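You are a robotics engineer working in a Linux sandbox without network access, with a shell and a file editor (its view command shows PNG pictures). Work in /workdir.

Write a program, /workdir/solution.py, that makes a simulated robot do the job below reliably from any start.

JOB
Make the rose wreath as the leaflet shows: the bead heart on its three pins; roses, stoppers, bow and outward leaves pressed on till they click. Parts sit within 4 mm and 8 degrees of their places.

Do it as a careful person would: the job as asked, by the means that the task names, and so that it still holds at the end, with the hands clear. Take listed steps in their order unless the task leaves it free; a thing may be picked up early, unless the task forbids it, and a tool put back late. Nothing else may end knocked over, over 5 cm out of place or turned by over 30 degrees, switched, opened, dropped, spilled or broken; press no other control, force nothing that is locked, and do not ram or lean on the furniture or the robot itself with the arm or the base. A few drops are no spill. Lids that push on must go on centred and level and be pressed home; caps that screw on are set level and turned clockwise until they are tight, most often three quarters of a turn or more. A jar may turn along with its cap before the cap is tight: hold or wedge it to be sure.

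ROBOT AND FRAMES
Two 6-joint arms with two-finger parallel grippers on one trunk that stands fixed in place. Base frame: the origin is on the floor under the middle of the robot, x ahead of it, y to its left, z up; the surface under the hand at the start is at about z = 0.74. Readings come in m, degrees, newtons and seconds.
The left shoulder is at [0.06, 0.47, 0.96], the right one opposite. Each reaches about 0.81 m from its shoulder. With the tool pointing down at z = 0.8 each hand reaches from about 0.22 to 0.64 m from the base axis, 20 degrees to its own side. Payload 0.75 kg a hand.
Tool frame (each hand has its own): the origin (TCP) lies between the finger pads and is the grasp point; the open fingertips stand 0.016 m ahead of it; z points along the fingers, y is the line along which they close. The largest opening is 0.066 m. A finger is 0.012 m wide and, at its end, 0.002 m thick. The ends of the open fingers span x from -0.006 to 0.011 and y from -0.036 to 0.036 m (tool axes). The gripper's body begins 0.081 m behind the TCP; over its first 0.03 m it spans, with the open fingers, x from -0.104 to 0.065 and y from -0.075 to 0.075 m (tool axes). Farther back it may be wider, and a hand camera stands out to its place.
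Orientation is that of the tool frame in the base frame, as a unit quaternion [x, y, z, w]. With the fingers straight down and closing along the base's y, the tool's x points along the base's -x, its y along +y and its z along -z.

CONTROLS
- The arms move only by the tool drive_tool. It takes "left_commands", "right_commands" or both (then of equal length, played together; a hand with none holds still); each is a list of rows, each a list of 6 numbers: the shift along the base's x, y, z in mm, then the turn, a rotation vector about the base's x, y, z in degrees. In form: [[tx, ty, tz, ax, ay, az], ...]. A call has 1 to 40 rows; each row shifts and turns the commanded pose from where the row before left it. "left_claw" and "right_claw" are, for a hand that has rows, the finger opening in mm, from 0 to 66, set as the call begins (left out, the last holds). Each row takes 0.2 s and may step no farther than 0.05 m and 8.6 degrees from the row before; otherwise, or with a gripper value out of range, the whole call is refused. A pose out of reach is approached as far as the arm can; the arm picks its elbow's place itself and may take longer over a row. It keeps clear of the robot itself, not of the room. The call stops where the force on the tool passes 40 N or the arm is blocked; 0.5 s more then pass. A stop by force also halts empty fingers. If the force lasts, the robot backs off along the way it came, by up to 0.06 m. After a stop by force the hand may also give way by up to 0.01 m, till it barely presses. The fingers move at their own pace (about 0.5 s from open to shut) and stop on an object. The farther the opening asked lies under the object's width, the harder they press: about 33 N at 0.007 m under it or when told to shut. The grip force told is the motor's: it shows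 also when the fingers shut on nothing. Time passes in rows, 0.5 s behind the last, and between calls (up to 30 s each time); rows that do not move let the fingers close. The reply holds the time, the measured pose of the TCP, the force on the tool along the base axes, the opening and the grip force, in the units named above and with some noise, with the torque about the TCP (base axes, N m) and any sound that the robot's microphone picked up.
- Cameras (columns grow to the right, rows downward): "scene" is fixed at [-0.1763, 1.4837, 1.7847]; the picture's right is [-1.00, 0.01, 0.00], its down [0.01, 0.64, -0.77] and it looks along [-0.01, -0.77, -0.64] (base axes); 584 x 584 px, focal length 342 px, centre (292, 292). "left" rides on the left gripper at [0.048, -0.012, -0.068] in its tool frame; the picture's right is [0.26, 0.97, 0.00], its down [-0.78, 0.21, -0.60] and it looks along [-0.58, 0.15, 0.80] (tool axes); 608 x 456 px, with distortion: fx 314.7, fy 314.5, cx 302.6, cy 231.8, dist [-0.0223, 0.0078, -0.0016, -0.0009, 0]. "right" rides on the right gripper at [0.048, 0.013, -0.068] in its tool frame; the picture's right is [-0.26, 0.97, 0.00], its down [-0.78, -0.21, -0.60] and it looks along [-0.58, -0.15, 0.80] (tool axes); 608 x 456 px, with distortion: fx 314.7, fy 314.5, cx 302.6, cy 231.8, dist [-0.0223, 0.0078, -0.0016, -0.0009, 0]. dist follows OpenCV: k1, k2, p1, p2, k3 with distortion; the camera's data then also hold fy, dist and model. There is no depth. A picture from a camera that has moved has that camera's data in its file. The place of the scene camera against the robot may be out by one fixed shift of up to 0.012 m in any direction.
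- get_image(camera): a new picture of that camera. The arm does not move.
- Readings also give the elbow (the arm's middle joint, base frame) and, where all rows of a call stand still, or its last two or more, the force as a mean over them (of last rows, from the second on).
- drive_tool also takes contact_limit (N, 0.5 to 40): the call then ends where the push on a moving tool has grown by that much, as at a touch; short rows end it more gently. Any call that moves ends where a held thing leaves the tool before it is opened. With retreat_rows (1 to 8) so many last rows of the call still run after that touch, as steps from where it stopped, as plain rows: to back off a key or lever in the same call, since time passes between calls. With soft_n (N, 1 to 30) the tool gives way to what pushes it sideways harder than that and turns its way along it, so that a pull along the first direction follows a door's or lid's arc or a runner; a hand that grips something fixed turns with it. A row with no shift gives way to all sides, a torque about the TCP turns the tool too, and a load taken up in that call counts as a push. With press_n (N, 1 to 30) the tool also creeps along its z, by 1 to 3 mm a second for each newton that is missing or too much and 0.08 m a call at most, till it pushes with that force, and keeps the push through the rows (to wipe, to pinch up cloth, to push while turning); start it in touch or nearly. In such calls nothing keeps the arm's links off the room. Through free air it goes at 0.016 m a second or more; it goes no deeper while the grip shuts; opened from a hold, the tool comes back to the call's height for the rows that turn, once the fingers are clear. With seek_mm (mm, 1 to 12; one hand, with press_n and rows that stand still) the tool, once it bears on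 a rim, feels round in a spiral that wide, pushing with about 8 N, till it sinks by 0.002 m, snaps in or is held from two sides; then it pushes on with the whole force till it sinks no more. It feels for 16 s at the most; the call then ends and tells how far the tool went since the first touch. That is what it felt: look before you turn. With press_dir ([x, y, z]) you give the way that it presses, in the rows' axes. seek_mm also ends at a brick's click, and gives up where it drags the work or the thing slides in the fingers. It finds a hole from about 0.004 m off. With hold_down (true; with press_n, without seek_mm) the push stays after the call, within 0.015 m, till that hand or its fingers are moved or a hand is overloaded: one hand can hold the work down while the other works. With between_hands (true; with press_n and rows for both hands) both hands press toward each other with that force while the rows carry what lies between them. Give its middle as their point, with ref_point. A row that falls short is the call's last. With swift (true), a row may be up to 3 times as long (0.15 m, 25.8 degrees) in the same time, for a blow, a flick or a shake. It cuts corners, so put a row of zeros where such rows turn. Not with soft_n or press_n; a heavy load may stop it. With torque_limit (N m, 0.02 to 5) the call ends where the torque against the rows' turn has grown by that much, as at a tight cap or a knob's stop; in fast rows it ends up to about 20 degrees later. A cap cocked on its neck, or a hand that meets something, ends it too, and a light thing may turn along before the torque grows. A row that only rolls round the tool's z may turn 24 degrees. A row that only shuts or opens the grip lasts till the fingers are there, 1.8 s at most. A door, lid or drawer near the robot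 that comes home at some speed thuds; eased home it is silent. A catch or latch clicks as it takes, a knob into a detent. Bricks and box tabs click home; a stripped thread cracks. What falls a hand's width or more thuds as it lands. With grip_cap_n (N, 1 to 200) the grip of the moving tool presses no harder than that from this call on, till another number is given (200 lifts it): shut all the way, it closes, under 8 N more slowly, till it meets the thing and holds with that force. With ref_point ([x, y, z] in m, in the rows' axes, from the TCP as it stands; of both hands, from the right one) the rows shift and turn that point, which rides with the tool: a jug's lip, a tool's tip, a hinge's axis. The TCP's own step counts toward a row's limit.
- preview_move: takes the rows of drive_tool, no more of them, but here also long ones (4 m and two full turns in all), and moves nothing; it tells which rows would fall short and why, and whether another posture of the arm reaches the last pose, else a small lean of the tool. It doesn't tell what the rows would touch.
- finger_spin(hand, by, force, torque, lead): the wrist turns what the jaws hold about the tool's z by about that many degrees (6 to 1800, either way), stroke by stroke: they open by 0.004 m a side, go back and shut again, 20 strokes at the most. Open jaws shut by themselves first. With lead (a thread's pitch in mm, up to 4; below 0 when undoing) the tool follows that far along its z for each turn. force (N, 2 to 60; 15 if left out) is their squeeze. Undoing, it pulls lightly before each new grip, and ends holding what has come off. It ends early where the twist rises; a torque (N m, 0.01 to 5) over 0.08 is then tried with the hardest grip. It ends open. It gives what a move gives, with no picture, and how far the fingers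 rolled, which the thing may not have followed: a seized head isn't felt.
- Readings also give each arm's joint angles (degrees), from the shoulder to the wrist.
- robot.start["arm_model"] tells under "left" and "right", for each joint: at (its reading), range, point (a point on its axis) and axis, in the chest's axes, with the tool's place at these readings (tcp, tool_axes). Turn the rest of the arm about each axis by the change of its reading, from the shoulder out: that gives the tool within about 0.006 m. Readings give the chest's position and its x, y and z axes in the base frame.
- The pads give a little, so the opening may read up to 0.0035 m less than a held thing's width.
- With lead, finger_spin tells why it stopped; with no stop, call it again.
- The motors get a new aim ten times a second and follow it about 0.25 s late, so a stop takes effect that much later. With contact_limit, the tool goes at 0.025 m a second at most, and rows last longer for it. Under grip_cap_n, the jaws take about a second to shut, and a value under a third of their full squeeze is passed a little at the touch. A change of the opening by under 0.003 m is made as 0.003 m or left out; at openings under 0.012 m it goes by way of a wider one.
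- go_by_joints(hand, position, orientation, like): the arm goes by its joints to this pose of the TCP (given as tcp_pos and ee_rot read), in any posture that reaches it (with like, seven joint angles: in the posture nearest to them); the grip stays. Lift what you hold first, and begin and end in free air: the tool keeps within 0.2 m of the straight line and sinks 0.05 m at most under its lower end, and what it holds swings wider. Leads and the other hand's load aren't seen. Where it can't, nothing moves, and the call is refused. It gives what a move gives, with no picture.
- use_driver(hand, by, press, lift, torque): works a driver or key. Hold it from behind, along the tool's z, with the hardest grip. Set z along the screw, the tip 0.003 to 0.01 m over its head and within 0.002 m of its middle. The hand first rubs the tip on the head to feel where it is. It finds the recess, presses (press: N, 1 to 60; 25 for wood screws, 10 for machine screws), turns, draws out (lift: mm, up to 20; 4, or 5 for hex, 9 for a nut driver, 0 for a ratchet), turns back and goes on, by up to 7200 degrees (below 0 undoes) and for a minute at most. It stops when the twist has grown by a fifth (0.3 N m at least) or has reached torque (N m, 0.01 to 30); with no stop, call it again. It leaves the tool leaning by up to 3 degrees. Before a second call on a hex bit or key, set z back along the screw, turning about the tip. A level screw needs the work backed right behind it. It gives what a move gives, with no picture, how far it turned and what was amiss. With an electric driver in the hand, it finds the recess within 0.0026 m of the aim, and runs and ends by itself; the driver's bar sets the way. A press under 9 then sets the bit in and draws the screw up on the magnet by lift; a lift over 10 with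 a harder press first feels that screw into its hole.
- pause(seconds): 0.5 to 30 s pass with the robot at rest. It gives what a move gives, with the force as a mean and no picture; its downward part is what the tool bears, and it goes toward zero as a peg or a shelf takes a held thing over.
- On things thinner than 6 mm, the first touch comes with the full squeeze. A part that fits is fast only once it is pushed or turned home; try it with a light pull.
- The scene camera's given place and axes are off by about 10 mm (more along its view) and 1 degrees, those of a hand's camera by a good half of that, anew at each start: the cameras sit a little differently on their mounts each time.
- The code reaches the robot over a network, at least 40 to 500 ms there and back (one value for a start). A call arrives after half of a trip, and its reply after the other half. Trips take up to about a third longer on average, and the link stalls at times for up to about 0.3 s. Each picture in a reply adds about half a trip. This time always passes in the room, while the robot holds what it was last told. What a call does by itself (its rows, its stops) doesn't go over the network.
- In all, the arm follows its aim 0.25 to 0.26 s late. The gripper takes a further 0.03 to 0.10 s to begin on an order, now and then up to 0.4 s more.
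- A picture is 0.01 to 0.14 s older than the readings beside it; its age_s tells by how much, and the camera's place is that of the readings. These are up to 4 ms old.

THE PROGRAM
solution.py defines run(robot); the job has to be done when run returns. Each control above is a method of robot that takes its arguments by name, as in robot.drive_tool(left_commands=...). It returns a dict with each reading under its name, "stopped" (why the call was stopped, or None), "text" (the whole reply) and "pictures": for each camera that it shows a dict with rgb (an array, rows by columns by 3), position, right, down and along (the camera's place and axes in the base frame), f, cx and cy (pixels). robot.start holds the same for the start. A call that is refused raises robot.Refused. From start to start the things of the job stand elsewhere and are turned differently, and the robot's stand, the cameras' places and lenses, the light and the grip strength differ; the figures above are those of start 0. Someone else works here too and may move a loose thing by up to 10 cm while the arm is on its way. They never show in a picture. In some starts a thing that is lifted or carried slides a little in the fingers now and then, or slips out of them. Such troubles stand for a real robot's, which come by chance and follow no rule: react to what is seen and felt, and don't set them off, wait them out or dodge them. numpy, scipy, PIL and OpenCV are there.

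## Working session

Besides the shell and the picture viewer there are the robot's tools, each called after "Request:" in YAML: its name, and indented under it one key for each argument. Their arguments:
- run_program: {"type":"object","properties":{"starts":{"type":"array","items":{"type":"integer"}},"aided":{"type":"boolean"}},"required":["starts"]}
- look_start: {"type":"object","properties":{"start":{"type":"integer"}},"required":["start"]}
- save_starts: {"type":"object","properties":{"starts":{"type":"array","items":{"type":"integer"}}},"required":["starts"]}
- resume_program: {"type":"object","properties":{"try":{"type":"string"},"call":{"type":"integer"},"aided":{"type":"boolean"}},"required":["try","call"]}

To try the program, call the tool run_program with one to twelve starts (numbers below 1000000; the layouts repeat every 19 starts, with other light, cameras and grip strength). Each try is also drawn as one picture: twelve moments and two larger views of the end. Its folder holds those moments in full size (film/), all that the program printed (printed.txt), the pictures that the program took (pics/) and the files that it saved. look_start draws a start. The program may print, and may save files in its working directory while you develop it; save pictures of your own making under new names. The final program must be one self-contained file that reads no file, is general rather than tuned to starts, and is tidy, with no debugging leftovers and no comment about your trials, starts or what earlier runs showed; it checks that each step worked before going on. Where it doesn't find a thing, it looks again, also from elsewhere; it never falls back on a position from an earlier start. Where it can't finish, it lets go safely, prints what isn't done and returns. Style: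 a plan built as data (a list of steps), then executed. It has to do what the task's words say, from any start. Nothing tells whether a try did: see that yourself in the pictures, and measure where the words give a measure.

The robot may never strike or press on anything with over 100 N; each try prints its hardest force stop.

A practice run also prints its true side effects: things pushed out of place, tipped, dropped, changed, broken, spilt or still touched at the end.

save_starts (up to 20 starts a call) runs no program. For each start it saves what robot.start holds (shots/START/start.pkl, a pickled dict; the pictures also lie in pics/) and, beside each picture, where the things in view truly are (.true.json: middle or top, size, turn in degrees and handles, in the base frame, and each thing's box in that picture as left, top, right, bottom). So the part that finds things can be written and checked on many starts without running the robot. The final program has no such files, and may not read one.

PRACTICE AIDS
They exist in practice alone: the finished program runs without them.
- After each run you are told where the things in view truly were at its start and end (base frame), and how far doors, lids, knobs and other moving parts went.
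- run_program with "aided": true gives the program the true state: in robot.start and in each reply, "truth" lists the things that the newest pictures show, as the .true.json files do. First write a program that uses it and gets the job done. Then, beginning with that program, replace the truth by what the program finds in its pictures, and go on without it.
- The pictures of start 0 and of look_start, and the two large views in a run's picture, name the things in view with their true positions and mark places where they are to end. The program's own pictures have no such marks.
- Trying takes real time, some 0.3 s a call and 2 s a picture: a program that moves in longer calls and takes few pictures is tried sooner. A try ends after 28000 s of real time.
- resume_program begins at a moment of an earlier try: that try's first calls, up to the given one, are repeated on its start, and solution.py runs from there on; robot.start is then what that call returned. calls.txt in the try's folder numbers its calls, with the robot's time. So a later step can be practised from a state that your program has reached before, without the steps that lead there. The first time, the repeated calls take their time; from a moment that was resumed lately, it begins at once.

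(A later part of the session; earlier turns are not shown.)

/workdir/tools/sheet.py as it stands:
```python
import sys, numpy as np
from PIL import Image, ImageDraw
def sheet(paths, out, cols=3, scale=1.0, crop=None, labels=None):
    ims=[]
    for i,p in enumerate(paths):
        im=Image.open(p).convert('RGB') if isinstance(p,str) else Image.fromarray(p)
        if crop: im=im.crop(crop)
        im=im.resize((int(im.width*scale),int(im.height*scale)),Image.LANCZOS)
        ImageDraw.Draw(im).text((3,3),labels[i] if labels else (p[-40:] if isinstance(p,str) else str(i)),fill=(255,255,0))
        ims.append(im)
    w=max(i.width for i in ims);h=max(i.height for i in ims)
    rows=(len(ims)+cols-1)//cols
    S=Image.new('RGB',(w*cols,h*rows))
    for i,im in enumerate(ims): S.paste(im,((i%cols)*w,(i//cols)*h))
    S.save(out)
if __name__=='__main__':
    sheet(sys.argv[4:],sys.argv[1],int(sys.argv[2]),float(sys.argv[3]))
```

```bash
cd /workdir && head -c 29000 src/j_job.py
```

```text
# ---------------------------------------------------------------- handling the parts

Step = namedtuple("Step", "kind slot peg")
Move = namedtuple("Move", "cost arm part tool spot")
RELAY_COST = 5.0
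SPARE_OPENING = 0.006
SLIDING = np.array([0.0002, 0.0002, 0.002, 0.001, 0.001, 0.001])
TIPPING = np.array([0.0005, 0.0002, 0.002, 0.005, 0.1, 0.03])
ON_PEG = np.array([0.001, 0.001, 0.0005, 0.005, 0.005, 0.2])
EYELETS = np.array([(x, y, 0) for x, y in PINS])


class Held:
    """A part in a hand. Grip is the part's pose in the tool's frame."""

    def __init__(self, arm, part, view):
        self.arm, self.part, self.first_view = arm, part, view
        self.grip = self.first_grip = inv(view.tool) @ part.pose

    @property
    def pose(self):
        return self.arm.pose @ self.grip

    @property
    def pieces(self):
        pieces, ratio = self.part.look.pieces, (self.arm.read("grip_width") + 0.0008) / self.part.grasp.width
        return pieces if pieces is BEADS else squashed(pieces, self.grip[1, :3], min(ratio, 1))

    @property
    def there(self):
        return self.arm.read("grip_width") > 0.35 * self.part.grasp.width

    def feel(self):
        if not self.there:
            raise Trouble(f"the {self.part.kind} slipped out of the fingers")

    def measure(self):
        """Find the part's exact place in the fingers as they have just shut on it."""
        view, rose = self.first_view, self.part.look.pieces is ROSE
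        sights, spread = [Sight(view, self.pieces, self.part.look.mix)], np.array([0.002, 0.002, 0.0003, 0.005, 0.005, 0.06])
        result = fit(sights, self.pose, spread)
        if rose and result.quality < 0.72:
            result = max(result, fit_turned(sights, self.pose, spread), key=lambda result: result.quality)
        say("   shut", (result.pose - self.pose)[:3, 3] * 1e3, np.degrees(turn_between(self.pose, result.pose)), result.quality, "w", self.arm.read("grip_width") * 1e3, "g", self.arm.read("grasp_force"), "grip", (inv(view.tool) @ result.pose)[:3, 3] * 1e3)  #dbg
        if result.quality > 0.4:
            self.grip = self.first_grip = inv(view.tool) @ result.pose

    def check(self, view):
        """Take up from a view how far the part has slid or tipped in the fingers."""
        self.feel()
        up = self.first_grip[:3, 2]
        ahead = np.cross((0, 1, 0), up)
        pivot = frame(np.c_[ahead, np.cross(up, ahead), up], apply(self.first_grip, (0, 0, self.part.grasp.height)))
        slid, tipped = (self.refit(view, pivot, spread) for spread in (SLIDING, TIPPING))
        result = tipped if tipped.quality > slid.quality + 0.15 else slid
        say("   held", (inv(pivot) @ result.pose @ inv(self.first_grip) @ pivot)[:3, 3] * 1e3, np.degrees(turn_between(self.first_grip, result.pose)), "q", result.quality, tipped.quality, result.seen, "w", self.arm.read("grip_width") * 1e3)  #dbg
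        if result.quality > 0.3:
            self.grip = result.pose

    def refit(self, view, pivot, spread):
        if self.part.look.pieces is ROSE:
            return follow_texture(self.first_view, self.pieces, self.first_grip, view, spread, pivot)
        sights = [Sight(view, self.pieces, self.part.look.mix)]
        tries = [(fit(sights, view.tool @ self.first_grip @ frame(pos=(0, 0, slide)), spread, (8, 5, 3, 3),
                      view.tool @ pivot), abs(slide)) for slide in (0, -0.005, 0.005, -0.01)]
        best = max(tries, key=lambda pair: pair[0].quality - 30 * pair[1])[0]
        return best._replace(pose=inv(view.tool) @ best.pose)

    def under_deck(self, pose):
        """How far the part would have to come out from this pose to be clear of the robot's deck."""
        return max(DECK_EDGE + 0.005 - apply(pose, np.vstack(self.pieces))[:, 0].min(), 0)

    def cover(self, view):
        return cv2.dilate(view.cover(self.pieces, self.pose), disc(9))


class Search:
    """The odds of where a peg truly is, against where it was seen."""

    OFFSETS = np.stack(np.meshgrid(*[np.arange(-12, 13) * 0.0005] * 2, [0.0], indexing="ij"), -1)[:, :, 0]

    def __init__(self):
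        far = norm(self.OFFSETS, axis=2)
        self.odds = np.exp(-0.5 * (far / 0.001) ** 2) + 0.03 * np.exp(-0.5 * (far / 0.0025) ** 2)

    def aim(self):
        return self.OFFSETS.reshape(-1, 3)[blur(self.odds, 2).argmax()]

    def missed(self, offset):
        self.odds *= 1 - 0.85 * np.exp(-(norm(self.OFFSETS[..., :2] - offset[:2], axis=2) / 0.0014) ** 4)


class Worker(Bench):
    """Plans and carries out the steps."""

    def __init__(self, robot):
        super().__init__(robot)
        self.held, self.aim, self.bad_aims, self.stale = None, None, [], True

    # -- planning

    def effort(self, arm, tools, opening, obstacles):
        """The effort at these tool poses, raised for those that are like one at which this arm has failed."""
        cost = effort(arm, tools, opening, obstacles)
        for bad in [tool for other, tool in self.bad_aims if other is arm]:
            gaps = tools - bad
            cost += 3 * ((norm(gaps[..., :3, 3], axis=-1) < 0.02) & (norm(gaps[..., :3, :3], axis=(-1, -2)) < 0.6))
        return cost

    def efforts(self, arm, kind, poses, opening, obstacles, count):
        """For each pose of a part and each hold: the least effort, and the tool's pose for it."""
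        ways, costs = holds(kind)
        tools = np.array(poses)[:, None, None] @ turns(count if is_round(kind) else 1)[:, None] @ ways
        cost = self.effort(arm, tools, opening, obstacles) + costs / 2
        return cost.min(1), np.take_along_axis(tools, cost.argmin(1)[:, None, :, None, None], 1)[:, 0]

    def choose(self, step):
        """The best next move toward a step: a part straight to its place, or to a spot for a new grasp."""
        kind, grasp = step.kind, GRASPS[step.kind]
        loose = [part for part in self.parts if part.kind == kind and part.slot is None]
        moves, picks = [], {}
        for part in loose:
            obstacles = self.obstacles(part)
            for arm in self.arms:
                pick, tools = self.efforts(arm, kind, [part.pose], grasp.opening, obstacles, 36)
                place = self.efforts(arm, kind, [self.form @ step.slot], grasp.width + SPARE_OPENING, obstacles, 48)[0]
                picks[part, arm] = pick[0], tools[0], place[0]
                best = (pick + place).argmin()
                moves.append(Move((pick + place).min(), arm, part, tools[0, best], None))
        if moves and min(move.cost for move in moves) > RELAY_COST + 1 and kind != "bead heart":
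            moves += self.relays(kind, picks)
        move = min(moves, key=lambda move: move.cost, default=None)
        if move is None or not np.isfinite(move.cost):
            self.doubts += loose
            raise Trouble(f"no {kind} is in sight and in reach")
        return move

    def free_spots(self, kind, obstacles):
        """Poses on the bare mat, clear of all else, at which a part of this kind may be put down."""
        cells = BENCH.points[::8, ::8][cv2.erode(cv2.dilate(self.bare, disc(41)), disc(77))[::8, ::8] > 0]
        cells = cells[np.argsort(np.max([norm(cells - arm.shoulder[:2], axis=1) for arm in self.arms], 0))]
        poses = np.array([level(x, y, TABLE, 0) for x, y in cells])[:, None] @ turns(1 if is_round(kind) else 8)
        rims = np.vstack([circle(radius, 0.006, 12) + (x, y, 0) for x, y, radius, _ in GRASPS[kind].posts])
        middles = np.array([(x, y, 0.006) for x, y, _, _ in GRASPS[kind].posts])
        free = obstacles.clearance(poses, np.vstack([rims, middles])) > 0.012
        free &= deck_clearance(poses, rims) > 0.012
        return poses[free][:100 if is_round(kind) else 240]

    def relays(self, kind, picks):
        grasp, obstacles, moves = GRASPS[kind], self.obstacles(), []
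        spots = self.free_spots(kind, obstacles)
        if not len(spots):
            return moves
        there = {arm: self.efforts(arm, kind, spots, grasp.opening, obstacles, 18)[0] for arm in self.arms}
        onward = np.min([(there[arm] + place).min(1) for (_, arm), (_, _, place) in picks.items()], 0)
        for (part, arm), (pick, tools, _) in picks.items():
            costs = pick + there[arm] + onward[:, None]
            i, best = np.unravel_index(costs.argmin(), costs.shape)
            moves.append(Move(RELAY_COST + 0.7 * costs[i, best], arm, part, tools[best], spots[i]))
        return moves

    def best_pose(self, held, pose, opening):
        """The pose itself, or for a round part that turn of it which suits the hand best."""
        poses = pose @ turns(72 if is_round(held.part.kind) else 1)
        costs = self.effort(held.arm, poses @ inv(held.grip), opening, self.obstacles(held.part))
        if not np.isfinite(costs.min()):
            raise Trouble(f"the {held.part.kind} can't be put there as it is held")
        return poses[costs.argmin()]

    # -- picking up and putting down

    def inspect(self, view, part):
        """Measure a loose part's pose from a near view; it may have been moved a little."""
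        view.hide(self.cover(view, self.placed))
        look = part.look
        sights = [Sight(view, look.pieces, look.mix)]
        near = [] if look.pieces is BEADS else self.candidates([view], part.kind, Area.around(part.pose[:3, 3], 0.06), 0.45)
        for pose in [other.pose for other in near if self.is_new(other, part)][:2] + [part.pose]:
            result = fit_turned(sights, pose) if look.pieces is ROSE else fit(sights, pose)
            say("   inspect", (result.pose - part.pose)[:2, 3] * 1e3, result.quality, result.seen)  #dbg
            if result.quality > 0.6 and result.seen > 15:
                part.pose = result.pose if look.pieces is not STOPPER else frame(pos=result.pose[:3, 3])
                return
        self.doubts.append(part)
        raise Trouble(f"the {part.kind} is no longer where it was")

    def reach_down(self, arm, tool):
        """Bring the open fingers from above exactly to a pose."""
        arm.glide(raised(tool, 0.016), 0.012)
        for trust in (1, 0.6, 0.6, 0.6):
            arm.nudge(tool, PINCH, trust=trust)
            miss = apply(arm.pose, PINCH) - apply(tool, PINCH)
            if norm(miss) < 0.0018:
                break
        say("   at", miss * 1e3, trust)  #dbg
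        return norm(miss) < 0.0045 and miss[2] < 0.0028

    def pick(self, arm, part, tool):
        grasp, planned = part.grasp, part.pose
        self.travel(arm, hover(tool), claw=grasp.opening)
        note("hover", kind=part.kind, pose=part.pose)  #dbg
        self.inspect(arm.look(), part)
        if norm((part.pose - planned)[:2, 3]) > 0.012:
            return None
        tool = shifted(tool, (part.pose - planned)[:3, 3]) if is_round(part.kind) else part.pose @ inv(planned) @ tool
        self.aim = arm, tool
        if not self.reach_down(arm, tool):
            raise Trouble(f"the fingers did not get down to the {part.kind}")
        arm.send([], rest=4, claw=0)
        note("shut", kind=part.kind, pose=part.pose)  #dbg
        view = arm.look()
        if not 0.5 * grasp.width < arm.read("grip_width") < grasp.width + 0.003:
            raise Trouble(f"the fingers did not close on the {part.kind}")
        across = view.tool[:3, 1] * (1, 1, 0)
        part.pose = shifted(part.pose, across * (across @ (apply(view.tool, PINCH) - apply(tool, PINCH))))
        held = self.held = Held(arm, part, view)
        held.measure()
        if held.under_deck(held.pose):
            arm.glide(shifted(arm.pose, (held.under_deck(held.pose) + 0.003, 0, 0.01)), 0.005)
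        return held

    def let_go(self, arm, opening):
        arm.relax()
        arm.send([], rest=3, claw=opening)
        self.held = None
        arm.glide(hover(arm.pose), 0.012)

    def carry(self, held, pose):
        hang = (held.arm.pose - held.pose)[2, 3]
        self.travel(held.arm, pose @ inv(held.grip), hang=max(hang - 0.005, 0.02))
        note("carried", kind=held.part.kind, grip=held.grip)  #dbg
        view = held.arm.look()
        held.check(view)
        view.hide(held.cover(view))
        return view

    def set_down(self, held, spot):
        arm, part = held.arm, held.part
        spot = self.best_pose(held, spot, part.grasp.opening)
        self.carry(held, raised(spot, 0.03))
        arm.glide(raised(spot, 0.012) @ inv(held.grip), 0.01)
        for trust in (1, 0, 0):
            arm.nudge(raised(spot, -0.002) @ inv(held.grip), held.grip[:3, 3], rest=3, trust=trust)
            if (held.pose - spot)[2, 3] < 0.0015:
                break
        say("   set", (held.pose - spot)[:3, 3] * 1e3)  #dbg
        part.pose = level(*held.pose[:2, 3], TABLE, yaw_of(held.pose))
        self.let_go(arm, part.grasp.opening)

    # -- pressing on

    def lookout(self, held, seat, height):
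        """Where to hold a part above its seat, so that the camera sees the seat past the part and the fingers."""
        arm, view = held.arm, held.first_view
        covered = view.cover(held.pieces, view.tool @ held.grip) | view.fingers
        room = cv2.distanceTransform(np.pad(1 - covered, 1), cv2.DIST_L2, 3)

        def merit(pose):
            pixel = view.project([raised(seat, 0.01)[:3, 3]], pose @ inv(held.grip) @ arm.mount)
            return min(sample(room, pixel)[0], 50) - 30 * norm((pose - seat)[:2, 3]) / height - 1e4 * held.under_deck(pose)

        shifts = itertools.product(np.linspace(-0.6, 0.6, 9), np.linspace(-0.6, 0.6, 9), [1])
        return max((arm.eased(shifted(seat, np.multiply(shift, height)) @ inv(held.grip)) @ held.grip for shift in shifts), key=merit)

    def press_on(self, held, step):
        arm, part, search = held.arm, held.part, Search()
        opening = part.grasp.width + SPARE_OPENING
        for _ in range(3):
            slot = inv(self.form) @ self.best_pose(held, self.form @ step.slot, opening)
            self.aim = arm, self.form @ slot @ inv(held.grip)
            views = [self.carry(held, self.lookout(held, self.form @ slot, step.peg + height)) for height in (0.1, 0.038)]
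            if not self.locate_form(views, slot, part):
                raise Trouble("the form is no longer where it was")
            if self.thread(held, self.form @ slot, step.peg, search):
                self.press(held, self.form @ slot)
            arm.relax()
            if "snap" in arm.sounds:
                part.slot = slot
                if is_round(part.kind):
                    self.draw_home(held)
                tool = arm.pose
                self.let_go(arm, opening)
                if not is_round(part.kind):
                    self.straighten(arm, part, tool)
                return True
        raise Trouble(f"the {part.kind} did not go on its peg")

    def draw_home(self, held):
        """Pressing makes the form creep. Draw it toward its home by the part that has just clicked on."""
        arm, start = held.arm, held.pose
        back = (self.form_home @ held.part.slot - start)[:3, 3] * (1, 1, 0)
        if norm(back) > 0.004:
            goal = shifted(arm.pose, back * (min(norm(back), 0.012) + 0.004) / norm(back))
            if arm.margin(goal) > 0.15:
                arm.glide(goal, 0.004, rest=3)
                self.form = shifted(self.form, (held.pose - start)[:3, 3] * (1, 1, 0))
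                say("   drawn", back * 1e3, (held.pose - start)[:3, 3] * 1e3)  #dbg

    def straighten(self, arm, part, tool):
        """Check which way a part points on its peg, and turn it right. Tool is the pose at which it was let go."""
        opening = part.grasp.width + SPARE_OPENING
        for _ in range(4):
            arm.send([], claw=0.066)
            note("left", kind=part.kind, slot=part.slot)  #dbg
            view = arm.look()
            self.locate_form([view], part.slot)
            seat = self.place_of(part)
            result = fit([Sight(view, part.look.pieces, part.look.mix, self.cover(view, self.others(part)))], seat, ON_PEG)
            turn = yaw_of(inv(result.pose) @ seat)
            say("   points", np.degrees(turn), (result.pose - seat)[:3, 3] * 1e3, "q", result.quality, result.seen)  #dbg
            if abs(turn) < rad(3) or result.quality < 0.45:
                return
            arm.send([], claw=opening)
            if self.reach_down(arm, tool):
                arm.send([], rest=5, claw=0)
                arm.glide(result.pose @ level(0, 0, 0, turn) @ inv(result.pose) @ arm.pose, rest=3)
                tool = arm.pose
            self.let_go(arm, opening)

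    def thread(self, held, seat, peg, search):
        """Dab a part on the peg till its socket takes it. Peg is the height of the peg's top over the seat."""
        arm, mouth = held.arm, held.grip[:3, 3]
        tool = seat @ inv(held.grip)
        arm.sounds = ""
        arm.glide(raised(tool, peg + 0.016), 0.008)
        for dab in range(6):
            aim = shifted(tool, search.aim())
            arm.nudge(raised(aim, peg + 0.006), mouth, trust=0 if dab else 1)
            show("near", held, seat)  #dbg
            if norm((apply(arm.pose, mouth) - apply(aim, mouth))[:2]) > 0.003:
                arm.nudge(raised(aim, peg + 0.005), mouth)
                show("near", held, seat)  #dbg
            arm.nudge(raised(aim, peg - 0.008), mouth, rest=3, trust=0.5)
            show("in", held, seat)  #dbg
            if (held.pose - seat)[2, 3] > peg - 0.005:
                arm.send([arm.sent + arm.load(mouth, 2.5)], rest=3)
                show("more", held, seat)  #dbg
            held.feel()
            miss = (held.pose - seat)[:3, 3]
            if miss[2] < peg - 0.005:
                return True
            search.missed(miss)
        return False

    def press(self, held, seat):
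        """Push a threaded part down, harder and harder, till it clicks."""
        arm, mouth = held.arm, held.grip[:3, 3]
        drops = np.linspace(0, (held.pose - seat)[2, 3], 5)[1:]
        arm.follow([arm.steer(raised(arm.pose, -drop), mouth) for drop in drops], trust=0)
        show("down", held, seat)  #dbg
        base = arm.sent
        for force in range(4, 36, 4):
            if "snap" in arm.sounds or arm.send(np.linspace(arm.sent, base + arm.load(mouth, force), 3)[1:], rest=3):
                break
            show(f"press {force}", held, seat)  #dbg

    # -- the bead heart

    def watch(self, held, helper):
        """Measure both the heart and the form in a picture of the other hand. Returns how far off the eyelets are."""
        held.arm.settle()
        note("watch", grip=held.grip, tool=held.arm.pose, form=self.form)  #dbg
        view = helper.look()
        view.hide(cv2.dilate(view.cover(hand_shape(held.arm.side, held.arm.read("grip_width")), held.arm.pose), disc(9)))
        sights, pivot = [Sight(view, BEADS, (0, 0.5, 0.5))], held.pose @ inv(held.first_grip) @ frame(pos=PINCH)
        spread = np.array([0.003, 0.003, 0.003, 0.04, 0.04, 0.03])
        result = fit(sights, held.pose, spread, pivot=pivot)
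        if result.quality < 0.5:
            result = max((fit(sights, pivot @ twist((0, 0, 0, *rad(turn))) @ inv(pivot) @ held.pose, spread, pivot=pivot)
                          for turn in itertools.product((0, 8, -8), (0, 10, -10), (0, 4, -4))), key=lambda result: result.quality)
        grip = inv(held.arm.pose) @ result.pose
        say("   watch", (grip - held.first_grip)[:3, 3] * 1e3, np.degrees(turn_between(held.first_grip, grip)), "q", result.quality, result.seen)  #dbg
        if result.quality < 0.35:
            raise Trouble("the bead heart is not where the hand should hold it")
        held.grip = grip
        view.hide(held.cover(view))
        self.locate_form([view], np.eye(4), held.part)
        say("     seen", self.eyelet_misses(held) * 1e3)  #dbg
        return self.eyelet_misses(held)

    def eyelet_misses(self, held):
        return apply(held.pose, EYELETS) - apply(raised(self.form, RIM), EYELETS)

    def lay_heart(self, held, step):
        arm, part = held.arm, held.part
        helper, = set(self.arms) - {arm}

        def lower(height, trust):
            goal = raised(self.form @ step.slot, height) @ inv(held.grip)
            arm.nudge(goal, apply(held.grip, EYELETS.mean(0)), rest=3, trust=trust)
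            say("     lower", height * 1e3, self.eyelet_misses(held) * 1e3, arm.reply.get(arm.side + "_mean force"))  #dbg
            held.feel()

        self.travel(arm, raised(self.form @ step.slot, 0.07) @ inv(held.grip), hang=0.05, rest=3)
        held.feel()
        self.aim, self.busy = (arm, self.form @ step.slot @ inv(held.grip)), set()
        self.view_from(helper, apply(self.form, (0.01, 0.03, 0.03)), lean=8, distance=0.29, shoot=False)
        self.busy.add(arm)
        self.watch(held, helper)
        for _ in range(8):
            arm.glide(raised(self.form @ step.slot, 0.045) @ inv(held.grip), 0.008)
            lower(step.peg + 0.012, 1)
            self.watch(held, helper)
            for _ in range(4):
                lower(step.peg + 0.006, 0.6)
                if norm(self.eyelet_misses(held)[:, :2], axis=1).max() < 0.002:
                    break
            lower(step.peg - 0.009, 0.5)
            misses = self.watch(held, helper)
            if norm(misses[:, :2], axis=1).max() < 0.004 and misses[:, 2].max() < step.peg - 0.003:
                lower(0.002, 0)
                lying = held.pose
                self.let_go(arm, part.grasp.width + SPARE_OPENING)
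                held.grip = inv(arm.pose) @ lying
                misses = self.watch(held, helper)
                part.pose = held.pose
                if norm(misses[:, :2], axis=1).max() < 0.004 and misses[:, 2].max() < 0.006:
                    part.slot = step.slot
                return part.slot is not None
            arm.relax()
        raise Trouble("the bead heart did not go on its pins")

    # -- a whole step

    def attempt(self, step):
        """Make one move toward a step. Returns whether the step is done."""
        self.aim = None
        move = self.choose(step)
        say(step.kind, step.slot[:2, 3] * 1e3, move.arm.side, "from", move.part.pose[:2, 3] * 1e3, "cost", move.cost, "lean", np.degrees(np.arccos(-move.tool[2, 2])), "via", None if move.spot is None else move.spot[:2, 3] * 1e3, "call", self.robot.n)  #dbg
        held = self.pick(move.arm, move.part, move.tool)
        if held is None:
            return False
        if move.spot is not None:
            self.set_down(held, move.spot)
            return False
        return self.lay_heart(held, step) if step.kind == "bead heart" else self.press_on(held, step)

    def free_hands(self):
        """Put back what is held, open the fingers and lift them."""
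        held = self.held
        if held and held.there:
            arm, tool = held.arm, held.first_view.tool
            with contextlib.suppress(Trouble):
                self.travel(arm, raised(tool, 0.03), hang=0.05)
                arm.glide(raised(tool, 0.002), 0.008, rest=3)
        for arm in self.busy | ({held.arm} if held else set()):
            self.let_go(arm, arm.read("grip_width") + 0.008)

    def do(self, step):
        """Bring one part to its place, whatever goes wrong on the way. Returns whether that worked."""
        for _ in range(10):
            try:
                if self.stale:
                    self.survey()
                    self.stale = False
                if self.attempt(step):
                    return True
            except Trouble as trouble:
                print(f"{step.kind}: {trouble}")
                say("TROUBLE", str(trouble), "call", self.robot.n, [(a.reply["stopped"], a.sounds, a.read("grip_width"), a.pose[:3, 3].round(3).tolist()) for a in self.busy])  #dbg
                if self.aim and (not self.held or self.held.there):
                    self.bad_aims.append(self.aim)
                self.free_hands()
                self.stale = True
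        return False


def show(tag, held, seat):  #dbg
    arm = held.arm; say("    ", tag, (held.pose - seat)[:3, 3] * 1e3, "rot", np.degrees(turn_between(seat, held.pose)).round(1), "F", np.round(arm.reply.get(arm.side + "_mean force") or 0, 1), arm.sounds)  #dbg
```

```bash
cd /workdir && tail -c +29001 src/j_job.py; cat src/p_plan.py dev/rec.py dev/e8.py dev/build.py dev/brief.py
```

```text
# ---------------------------------------------------------------- the plan

def steps(kind, places, seat, top, yaws=None):
    return [Step(kind, level(x, y, seat, rad(yaw)), top - seat) for (x, y), yaw in zip(places, yaws or [0] * len(places))]


PLAN = (steps("red rose", RED_PEGS, PAD, ROSE_PEG_TOP)
        + steps("cream rose", CREAM_PEGS, PAD, ROSE_PEG_TOP)
        + steps("pink rose", PINK_PEGS[::-1], PAD, ROSE_PEG_TOP)
        + steps("bead heart", [(0, 0)], RIM, PIN_TOP)
        + steps("stopper", PINS, RIM + 0.0035, PIN_TOP)
        + steps("leaf sprig", LEAF_PEGS, RIM, RIM_PEG_TOP, [23, -23, 101.6, -101.6])
        + steps("bow", [BOW_PEG], RIM, RIM_PEG_TOP))


def run(robot):
    worker, left = Worker(robot), list(PLAN)
    WORKERS.append(worker)  #dbg
    try:
        worker.calibrate()
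        while left and worker.do(left[0]):
            left.pop(0)
    except Trouble as trouble:
        print(trouble)
    for arm in list(worker.busy):
        with contextlib.suppress(Trouble):
            worker.park(arm)
    if left:
        print("Not done:", ", ".join(f"{count} x {kind}" for kind, count in Counter(step.kind for step in left).items()))
    else:
        print("The wreath is finished.")
WORKERS = []  #dbg
import pickle, time, os
np.set_printoptions(precision=4, suppress=True, linewidth=200)
class Recorder:
    def __init__(s, robot):
        s._r = robot; s.start = robot.start; s.Refused = robot.Refused; s.log = [('start', {}, robot.start)]; s.n = 0; s.truth = None
    def __getattr__(s, name):
        f = getattr(s._r, name)
        def g(**kw):
            r = f(**kw); s.n += 1
            r2 = dict(r); r2.pop('text', None); r2['n'] = s.n
            if r.get('pictures'):
                r2['pictures'] = {c: dict(p, rgb=None) for c, p in r['pictures'].items()}
                s.truth = r.get('truth')
            else: r2.pop('truth', None)
            s.log.append((name, kw, r2)); return r
        return g
    def note(s, tag, **kw): s.log.append(('note', dict(kw, tag=tag), {}))
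    def save(s): pickle.dump(s.log, open('log.pkl', 'wb'))
def this_start(): return int(os.getcwd().split('start')[-1].split('_')[0])
real_run = run
def run(robot):
    import sys, traceback
    robot = Recorder(robot); NOTES.append(robot.note); out = sys.stdout; sys.stdout = open('out.txt', 'w', buffering=1); t0 = time.time()
    try: go(robot)
    except BaseException:
        traceback.print_exc(file=sys.stdout); print(traceback.format_exc()[-200:], file=out)
    finally:
        print('END cpu', time.process_time(), 'wall', time.time() - t0, 'calls', robot.n)
        sys.stdout.close(); sys.stdout = out; robot.save()
def force(S):
    pass
def go(robot):
    S=this_start()
    if S in FORCED: FORCED[S]()
    do0=Worker.do
    def do(w,step):
        ok=do0(w,step)
        if not ok: say('FAILED',step.kind)
        robot.save(); return ok
    Worker.do=do
    real_run(robot); w=WORKERS[-1]
    for arm in w.arms:
        for turn,lean in((0,0),(0,25)):
            note('final',form=w.form,slots=[(p.kind,p.slot) for p in w.parts]);w.view_from(arm,apply(w.form,(0.01,0,0.03)),turn,lean,0.3)
    for a in list(w.busy): w.park(a)
def yaw_error():
    errs={}
    for i,st in enumerate(PLAN):
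        if st.kind in('leaf sprig','bow'):
            PLAN[i]=st._replace(slot=st.slot@level(0,0,0,rad(7 if i%2 else -7))); errs[tuple(st.slot[:2,3].round(3))]=st.slot
    s0=Worker.straighten
    def straighten(w,arm,part,tool):
        part.slot=min(errs.values(),key=lambda m:norm(m[:2,3]-part.slot[:2,3])); s0(w,arm,part,tool)
    Worker.straighten=straighten
FORCED={8:yaw_error,19:yaw_error}
import sys,glob
parts=sorted(glob.glob('/workdir/src/[a-y]_*.py'))
src=''.join(open(p).read() for p in parts)
open('/workdir/dev/core.py','w').write(src)
extra=''.join(open(p).read() for p in sys.argv[1:])
open('/workdir/solution.py','w').write(src+extra)
import re,sys,glob,numpy as np
num=lambda l:[float(x) for x in re.findall(r'-?\d+\.\d+',l)]
full='-f' in sys.argv
for run in [a for a in sys.argv[1:] if a[0]!='-']:
  for f in sorted(glob.glob(f'/workdir/runs/{run}*/out.txt')):
    T=open(f).read();print('==',f.split('/')[-2],T.strip().split('\n')[-1][:60]);ok=0;dabs=[]
    for b in re.split(r'\n(?=(?:red rose|cream rose|pink rose|stopper|leaf sprig|bow|bead heart) \[)',T)[1:]:
        L=b.split('\n');h=L[0];H=[num(l) for l in L if l.startswith('   held')];n=b.count('     in ');W=b.count('   watch')
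        tr=[l[8:150] for l in L if l.startswith(('TROUBLE','FAILED','Traceback'))]
        big=[x for x in H if np.linalg.norm(x[:3])>4.5 or x[6]<0.25]
        if n: dabs.append(n)
        if full or tr or n>5 or big or W:
            m=re.match(r'(\w+).* (\[.*?\]) (left|right) from (\[.*?\]) cost ([\d.]+) lean ([\d.]+) via (.*) call (\d+)',h)
            print(f'{m[8]} {m[1]}{m[2]} {m[3][0]} {np.round(eval(m[4]))} c{m[5]} l{m[6]}{" via" if m[7]!="None" else ""} dabs{n}',f'watch{W}' if W else '',' '.join(f'{np.linalg.norm(x[:3]):.1f}/{np.linalg.norm(x[3:6]):.0f}q{x[6]:.1f}' for x in (H[:4] if big else [])),*tr)
    print('   dabs',dabs)
```

View /workdir/start0/pics/000_scene.png

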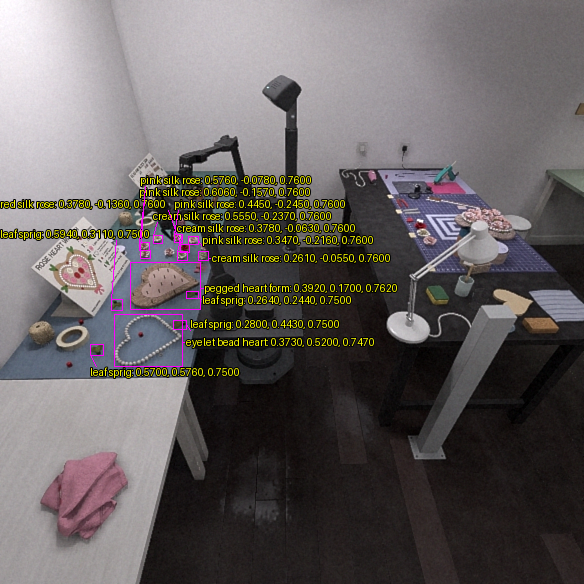

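```bash
cd /workdir && cat dev/e10.py dev/lg.py dev/simplan.py dev/an58.py; nproc; ls runs/017_start11 runs/017_start11/film | head -40
```

```text
def heart_tests(w):
    arm,helper=w.arms
    part=[p for p in w.parts if p.kind=='bead heart'][0]
    tests=[(8,10,0,200,1),(8,10,0,14,1),(8,10,0.003,200,1),(8,10,-0.0015,14,1),(7,0,0,14,1),(9,0,0,200,1),(13,0,0,200,0),(13,0,-0.0015,200,1),(13,0,0,200,1)]
    for bead,lean,dz,cap,fast in tests:
      try:
        i=bead;before,(x,y,_),after=BEAD_MIDDLES[i-1],BEAD_MIDDLES[i],BEAD_MIDDLES[i+1];along=after-before
        tool=part.pose@pinching((x,y,0.0098+dz),np.arctan2(along[1],along[0]),rad(lean))
        w.robot.drive_tool(left_commands=[[0]*6],grip_cap_n=cap)
        held=w.pick(arm,part,tool)
        if held is None: continue
        arm.send([],rest=5)
        w.busy=set();w.view_from(helper,apply(part.pose,(0.03,0,0.05)),lean=35,distance=0.4,shoot=False);w.busy={arm}
        def see(tag):
            arm.settle();note('watch',grip=held.grip,tool=arm.pose,form=w.form);view=helper.look()
            pivot=held.pose@inv(held.first_grip)@frame(pos=PINCH);sights=[Sight(view,BEADS,(0,0.5,0.5))];spread=np.array([0.003,0.003,0.003,0.04,0.04,0.03])
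            r=max((fit(sights,pivot@twist((0,0,0,*rad(t)))@inv(pivot)@held.pose,spread,pivot=pivot) for t in itertools.product((0,8,-8),(0,10,-10),(0,))),key=lambda r:r.quality)
            say('TEST',bead,lean,dz,cap,fast,tag,np.degrees(turn_between(held.first_grip,inv(arm.pose)@r.pose)),'q',r.quality,'w',arm.read('grip_width')*1e3,'g',arm.read('grasp_force'),'depth',apply(held.first_grip,BEAD_MIDDLES[i])*1e3)
        t0=arm.pose;see('down')
        st=arm.glide(raised(t0,0.1),0.03 if fast else 0.005);see('up '+str(st)[:30])
        if held.there:
            arm.glide(shifted(t0,(0,0.05,0.1)),0.035,rest=0);arm.glide(shifted(t0,(0,0,0.1)),0.035);arm.send([],rest=30);see('later')
            arm.glide(raised(t0,0.002),0.01,rest=3)
        w.let_go(arm,0.03)
        w.robot.save()
      except Trouble as t:
        say('TROUBLE',str(t));w.free_hands();w.survey();part=[p for p in w.parts if p.kind=='bead heart'][0]
def tip_tests(w,tests):
    for kind,tilt,drop in tests:
      try:
        grasp=GRASPS[kind];look=LOOKS[kind];best=None
        ways=np.array([pinching((0,0,grasp.height+0.002),rad(h),rad(l)) for h in([0] if is_round(kind) else (0,180) if kind=='leaf sprig' else (90,270,0,180)) for l in range(-60,61,6)])
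        obstacles=w.obstacles();spots=w.free_spots('bow',obstacles)[::8][:14]
        for part in [p for p in w.parts if p.kind==kind and not getattr(p,'used',0)]:
            ob=w.obstacles(part)
            for arm in w.arms:
                tools=part.pose@turns(24 if is_round(kind) else 1)[:,None]@ways;pick=effort(arm,tools,grasp.opening,ob)
                for k in np.flatnonzero(np.isfinite(pick.min(0))):
                    for sg in(1,-1):
                        R=frame(Rotation.from_rotvec(ways[k][:3,1]*rad(tilt)*sg).as_matrix());low=apply(R,np.vstack(look.pieces))[:,2].min()
                        poses=np.array([frame(pos=s[:3,3]) for s in spots])[:,None]@turns(12)@raised(R,-low+drop)
                        c=effort(arm,poses@ways[k],grasp.opening,obstacles);tot=c.min()+pick[:,k].min()
                        if best is None or tot<best[0]: best=(tot,arm,part,tools[pick[:,k].argmin(),k],poses.reshape(-1,4,4)[c.argmin()])
        say('TEST',kind,tilt,drop,best and best[0])
        if best is None or not np.isfinite(best[0]): continue
        _,arm,part,tool,pose=best;way=inv(part.pose)@tool
        held=w.pick(arm,part,tool)
        if held is None: continue
        goal=pose@way
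        w.travel(arm,raised(goal,0.05),hang=0.05);arm.glide(raised(goal,0.012),0.01);arm.glide(raised(goal,0.003),0.005,rest=3)
        say('  at',(arm.pose-goal)[:3,3]*1e3,np.degrees(turn_between(goal,arm.pose)),'q',np.degrees(arm.joints),'lean',np.degrees(np.arccos(-tool[2,2])),np.degrees(np.arccos(-goal[2,2])))
        w.let_go(arm,0.066);part.pose=level(*apply(pose,(0,0,0.02))[:2],TABLE,0);part.used=1
        for turn,lean in((0,0),(70,20),(-70,20)):
            note('tipped',kind=kind,tilt=tilt,drop=drop,pose=pose);w.view_from(arm,apply(part.pose,(0,0,0.015)),turn,lean,0.2)
        T=[t for t in w.robot.truth or [] if norm(np.array(t['centre'][:2])-part.pose[:2,3])<0.06];say('  truth',[(t['name'],t['centre'],t['size'],t['yaw']) for t in T],arm.sounds[-8:])
        w.robot.save()
      except Trouble as t:
        say('TROUBLE',str(t));w.free_hands()
def go(robot):
    S=this_start();w=Worker(robot);w.calibrate();w.survey()
    if S in(13,2): heart_tests(w)
    elif S==3: tip_tests(w,[('red rose',35,0),('pink rose',55,0),('cream rose',75,0),('pink rose',95,0),('red rose',0,0.09),('cream rose',10,0.09),('pink rose',20,0)])
    elif S==4: tip_tests(w,[('stopper',50,0),('stopper',90,0),('stopper',10,0.09),('leaf sprig',90,0),('leaf sprig',10,0.09),('leaf sprig',100,0.04),('bow',90,0)])
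    else: tip_tests(w,[('pink rose',105,0),('cream rose',110,0.03),('red rose',100,0.06),('pink rose',20,0.09),('pink rose',0,0.09),('bow',105,0.03),('leaf sprig',110,0.03)])
    for a in list(w.busy): w.park(a)
import sys,pickle,glob,os
sys.path.insert(0,'/workdir/dev');sys.path.insert(0,'/workdir/tools')
from core import *
from sheet import sheet
np.set_printoptions(precision=4,suppress=True,linewidth=200)
class Fake:
    def __init__(s,start): s.start=start
def load(run):
    path=glob.glob(f'/workdir/runs/{run}*/log.pkl')[0] if not os.path.exists(f'/workdir/runs/{run}/log.pkl') else f'/workdir/runs/{run}/log.pkl'
    log=pickle.load(open(path,'rb'))
    files=sorted([f for f in glob.glob(os.path.dirname(path)+'/pics/*.png') if int(os.path.basename(f).split('_')[0])>0],key=lambda f:int(os.path.basename(f).split('_')[0]))
    for f,r in zip(files,[r for n,kw,r in log if n=='get_image']): r['file']=f
    r=Fake(log[0][2]);arms={h:Arm(r,h) for h in HANDS}
    return log,arms
def pic(reply):
    c,p=next(iter(reply['pictures'].items()));p=dict(p)
    if p['rgb'] is None: p['rgb']=np.array(Image.open(reply['file']).convert('RGB'))
    if p['rgb'].ndim<3: p['rgb']=cv2.imdecode(p['rgb'],1)
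    return c,p
def gam(rgb,g=0.7):
    x=rgb.astype(np.float32);x=x/np.percentile(x,99.5)
    return (255*np.clip(x,0,1)**g).astype(np.uint8)
from PIL import Image,ImageDraw
def plot(series,title='',size=(330,220),equal=False):
    """series: list of (x,y,colour or list of colours,line)"""
    im=Image.new('RGB',size,'white');d=ImageDraw.Draw(im)
    X=np.concatenate([np.ravel(s[0]) for s in series]);Y=np.concatenate([np.ravel(s[1]) for s in series])
    x0,x1,y0,y1=X.min(),X.max()+1e-9,Y.min(),Y.max()+1e-9
    if equal:
        s=max((x1-x0)/(size[0]-50),(y1-y0)/(size[1]-35));x1=x0+s*(size[0]-50);y1=y0+s*(size[1]-35)
    f=lambda x,y:(40+(x-x0)/(x1-x0)*(size[0]-50),size[1]-18-(y-y0)/(y1-y0)*(size[1]-35))
    def ticks(a,b):
        st=10**np.floor(np.log10((b-a)/2.5));st*=max([k for k in(1,2,5) if (b-a)/(st*k)>=2.5]);return np.arange(np.ceil(a/st),np.floor(b/st)+1)*st
    for t in ticks(x0,x1): d.line([f(t,y0),f(t,y1)],fill=(220,220,220));d.text((f(t,y0)[0]-8,size[1]-14),f'{t:.4g}',fill='black')
    for t in ticks(y0,y1): d.line([f(x0,t),f(x1,t)],fill=(220,220,220) if abs(t)>1e-12 else (120,120,120));d.text((1,f(x0,t)[1]-5),f'{t:.4g}',fill='black')
    for s in series:
        P=[f(x,y) for x,y in zip(s[0],s[1])]
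        if len(s)>3 and s[3]: d.line(P,fill=s[2])
        for i,(x,y) in enumerate(P): d.ellipse([x-1.5,y-1.5,x+1.5,y+1.5],fill=s[2] if isinstance(s[2],(str,tuple)) else s[2][i])
    d.text((45,1),title,fill='black');return np.array(im)
def grid(ims,cols,out='/workdir/view/a.png',scale=1,labels=None): sheet(ims,out,cols,scale,labels=labels or ['']*len(ims))
def views_of(run,tags=None):
    """yields (note, View) with the run's calibration"""
    log,arms=load(run);out=[];form=None
    for n,kw,r in log:
        if n=='note' and kw['tag']=='calib':
            for a,e in zip(arms.values(),kw['errors']): a.set_errors(e)
            form=kw['form']
    note={}
    for n,kw,r in log:
        if n in('drive_tool','pause','go_by_joints'):
            for a in arms.values(): a.reply=r
        elif n=='note' and kw['tag'] not in('aim','calib'): note=kw
        elif n=='get_image':
            if tags is None or note.get('tag') in tags:
                c,p=pic(r)
                if c in arms: v=View(arms[c],p);v.truth=r.get('truth');v.n=r.get('n');v.note=note;out.append(v)
            note={}
    return out,arms,form
def draw(v,pts,col=(0,255,0),im=None,s=2,g=0.7,r=1):
    if im is None: im=cv2.resize(gam(v.rgb,g),None,fx=s,fy=s,interpolation=cv2.INTER_CUBIC)
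    for u in v.project(pts).reshape(-1,2): cv2.circle(im,tuple(int(x) for x in np.clip((u+0.5)*s-0.5,-1e4,1e4)*16),r*16,col,-1,cv2.LINE_AA,4)
    return im
def truth_conv(form,truth):
    c=np.array([t for t in truth if 'form' in t['name']][0]['centre'])
    return lambda t:level(*apply(form,[t['centre'][0]-c[0]+0.012,t['centre'][1]-c[1],0]),rad(t['yaw'])+yaw_of(form))
def ortho(v,M,z,half=0.04,n=200):
    g=(np.arange(n)+0.5)/n*2*half-half;X,Y=np.meshgrid(g,-g)
    return sample(v.rgb,v.project(apply(M,np.stack([X,Y,X*0+z],-1))))
def closeups(run,name):
    V,arms,form=views_of(run,('close','survey'));conv=truth_conv(form,sum([v.truth for v in V],[]));out=[]
    for v in V:
        if v.note['tag']=='close' and name in v.note['name']:
            c=[t for t in v.truth if t['name']==v.note['name'].replace('_part','')]
            if c:
                t=min(c,key=lambda t:norm(conv(t)[:3,3]-v.note['p']));v.part=conv(t);v.t=t;v.run=run;out.append(v)
    return out
def overlay(v,pieces,pose,im=None,col=(0,0,255),s=1.5):
    if im is None: im=cv2.resize(gam(v.rgb,0.7),None,fx=s,fy=s,interpolation=cv2.INTER_CUBIC)
    for u in Sight(v,pieces,(1,0,0)).outline(pose)[1]: cv2.circle(im,tuple(int(x) for x in ((u+0.5)*s-0.5)*16),12,col,-1,cv2.LINE_AA,4)
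    return im
def crop(im,v,p,half,s=1.5):
    c=np.clip((v.project(p)*s).astype(int),-200,1100)+600;h=int(half*s);return np.pad(im,((600,900),(600,900),(0,0)))[c[1]-h:c[1]+h,c[0]-h:c[0]+h]
_load=load
def load(run):
    log,arms=_load(run)
    if int(run[:3])<17:
        for h,a in arms.items():
            st=log[0][2];told=frame(Rotation.from_matrix(np.transpose(st["arm_model"][h]["tool_axes"])).as_matrix(),st[h+"_tcp_pos"])
            a.told_mount=inv(told)@camera_pose(st["pictures"][h]);a.camera_shift=np.zeros(3);a.set_errors(a.errors)
    return log,arms
from lg import *
import time
for run in sys.argv[1:]:
    if os.path.exists(f'/tmp/w{run}.pkl'): b=pickle.load(open(f'/tmp/w{run}.pkl','rb'));b.parts=[Part(p.kind,p.pose) for p in b.parts];b.bad_aims=[]
    else:
        V,arms,form=views_of(run,("survey",));V=V[:8];b=Worker(Fake(load(run)[0][0][2]));b.form=form
        for kind,count in STOCK.items():
            for part in b.ranked(V,kind):
                if sum(o.kind==kind for o in b.parts)<count and b.is_new(part): b.parts.append(part)
        b.map_clutter(V);pickle.dump(b,open(f'/tmp/w{run}.pkl','wb'))
    for n,step in enumerate(PLAN):
        for k in range(3):
            try: m=b.choose(step)
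            except Trouble as t: print(t,end=' | ');break
            if n>=11 or m.spot is not None: print(f"{step.kind[:4]}{(step.slot[:2,3]*1e3).round()}{m.arm.side[0]} c{m.cost:.1f} l{np.degrees(np.arccos(-m.tool[2,2])):.0f}",'' if m.spot is None else f"via{(m.spot[:2,3]*1e3).round()}",end=' | ')
            if n==11: print(apply(inv(m.part.pose)@m.tool,PINCH)*1e3,np.degrees(yaw_of(m.tool@np.diag([-1,1,-1,1]))))
            if m.spot is None: m.part.slot=step.slot;break
            m.part.pose=m.spot
    print('\n')
from lg import *
import time
G=pickle.load(open('/tmp/tipped.pkl','rb'));ims=[];labs=[]
for i,(run,key,vs) in enumerate(G):
    if i in(13,16,19): continue
    p=apply(vs[0].note['pose'],(0,0,0.02));p[2]=TABLE;t=time.time();kind=key[0]
    if i==13: p=vs[2].on_plane([vs[2].project(p+(0,0,0.015))+(-70,0)],TABLE)[0]
    pose,q=lying(vs,kind,p);tilt=np.degrees(np.arccos(pose[2,2]))
    print(i,key,round(tilt),(pose[:2,3]-p[:2]).round(3),round(q,2),apply(pose,(0,0,0.02)).round(3),round(time.time()-t,1))
    for v in vs:
        im=overlay(v,LOOKS[kind].pieces,pose,s=1.0);im=overlay(v,CALYX if 'rose' in kind else MOUTH,pose,im,(0,255,0),s=1.0)
        ims.append(crop(im,v,apply(pose,(0,0,0.015)),68,1.0));labs.append(f'{i} {tilt:.0f}')
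grid(ims,9,labels=labs)
2
runs/017_start11:
calls.txt
film
film.png
log.pkl
out.txt
pics
printed.txt
solution.py

runs/017_start11/film:
00_0s.png
01_42s.png
02_85s.png
03_132s.png
04_195s.png
05_271s.png
06_422s.png
07_590s.png
08_775s.png
09_909s.png
10_1076s.png
11_1199s.png
```

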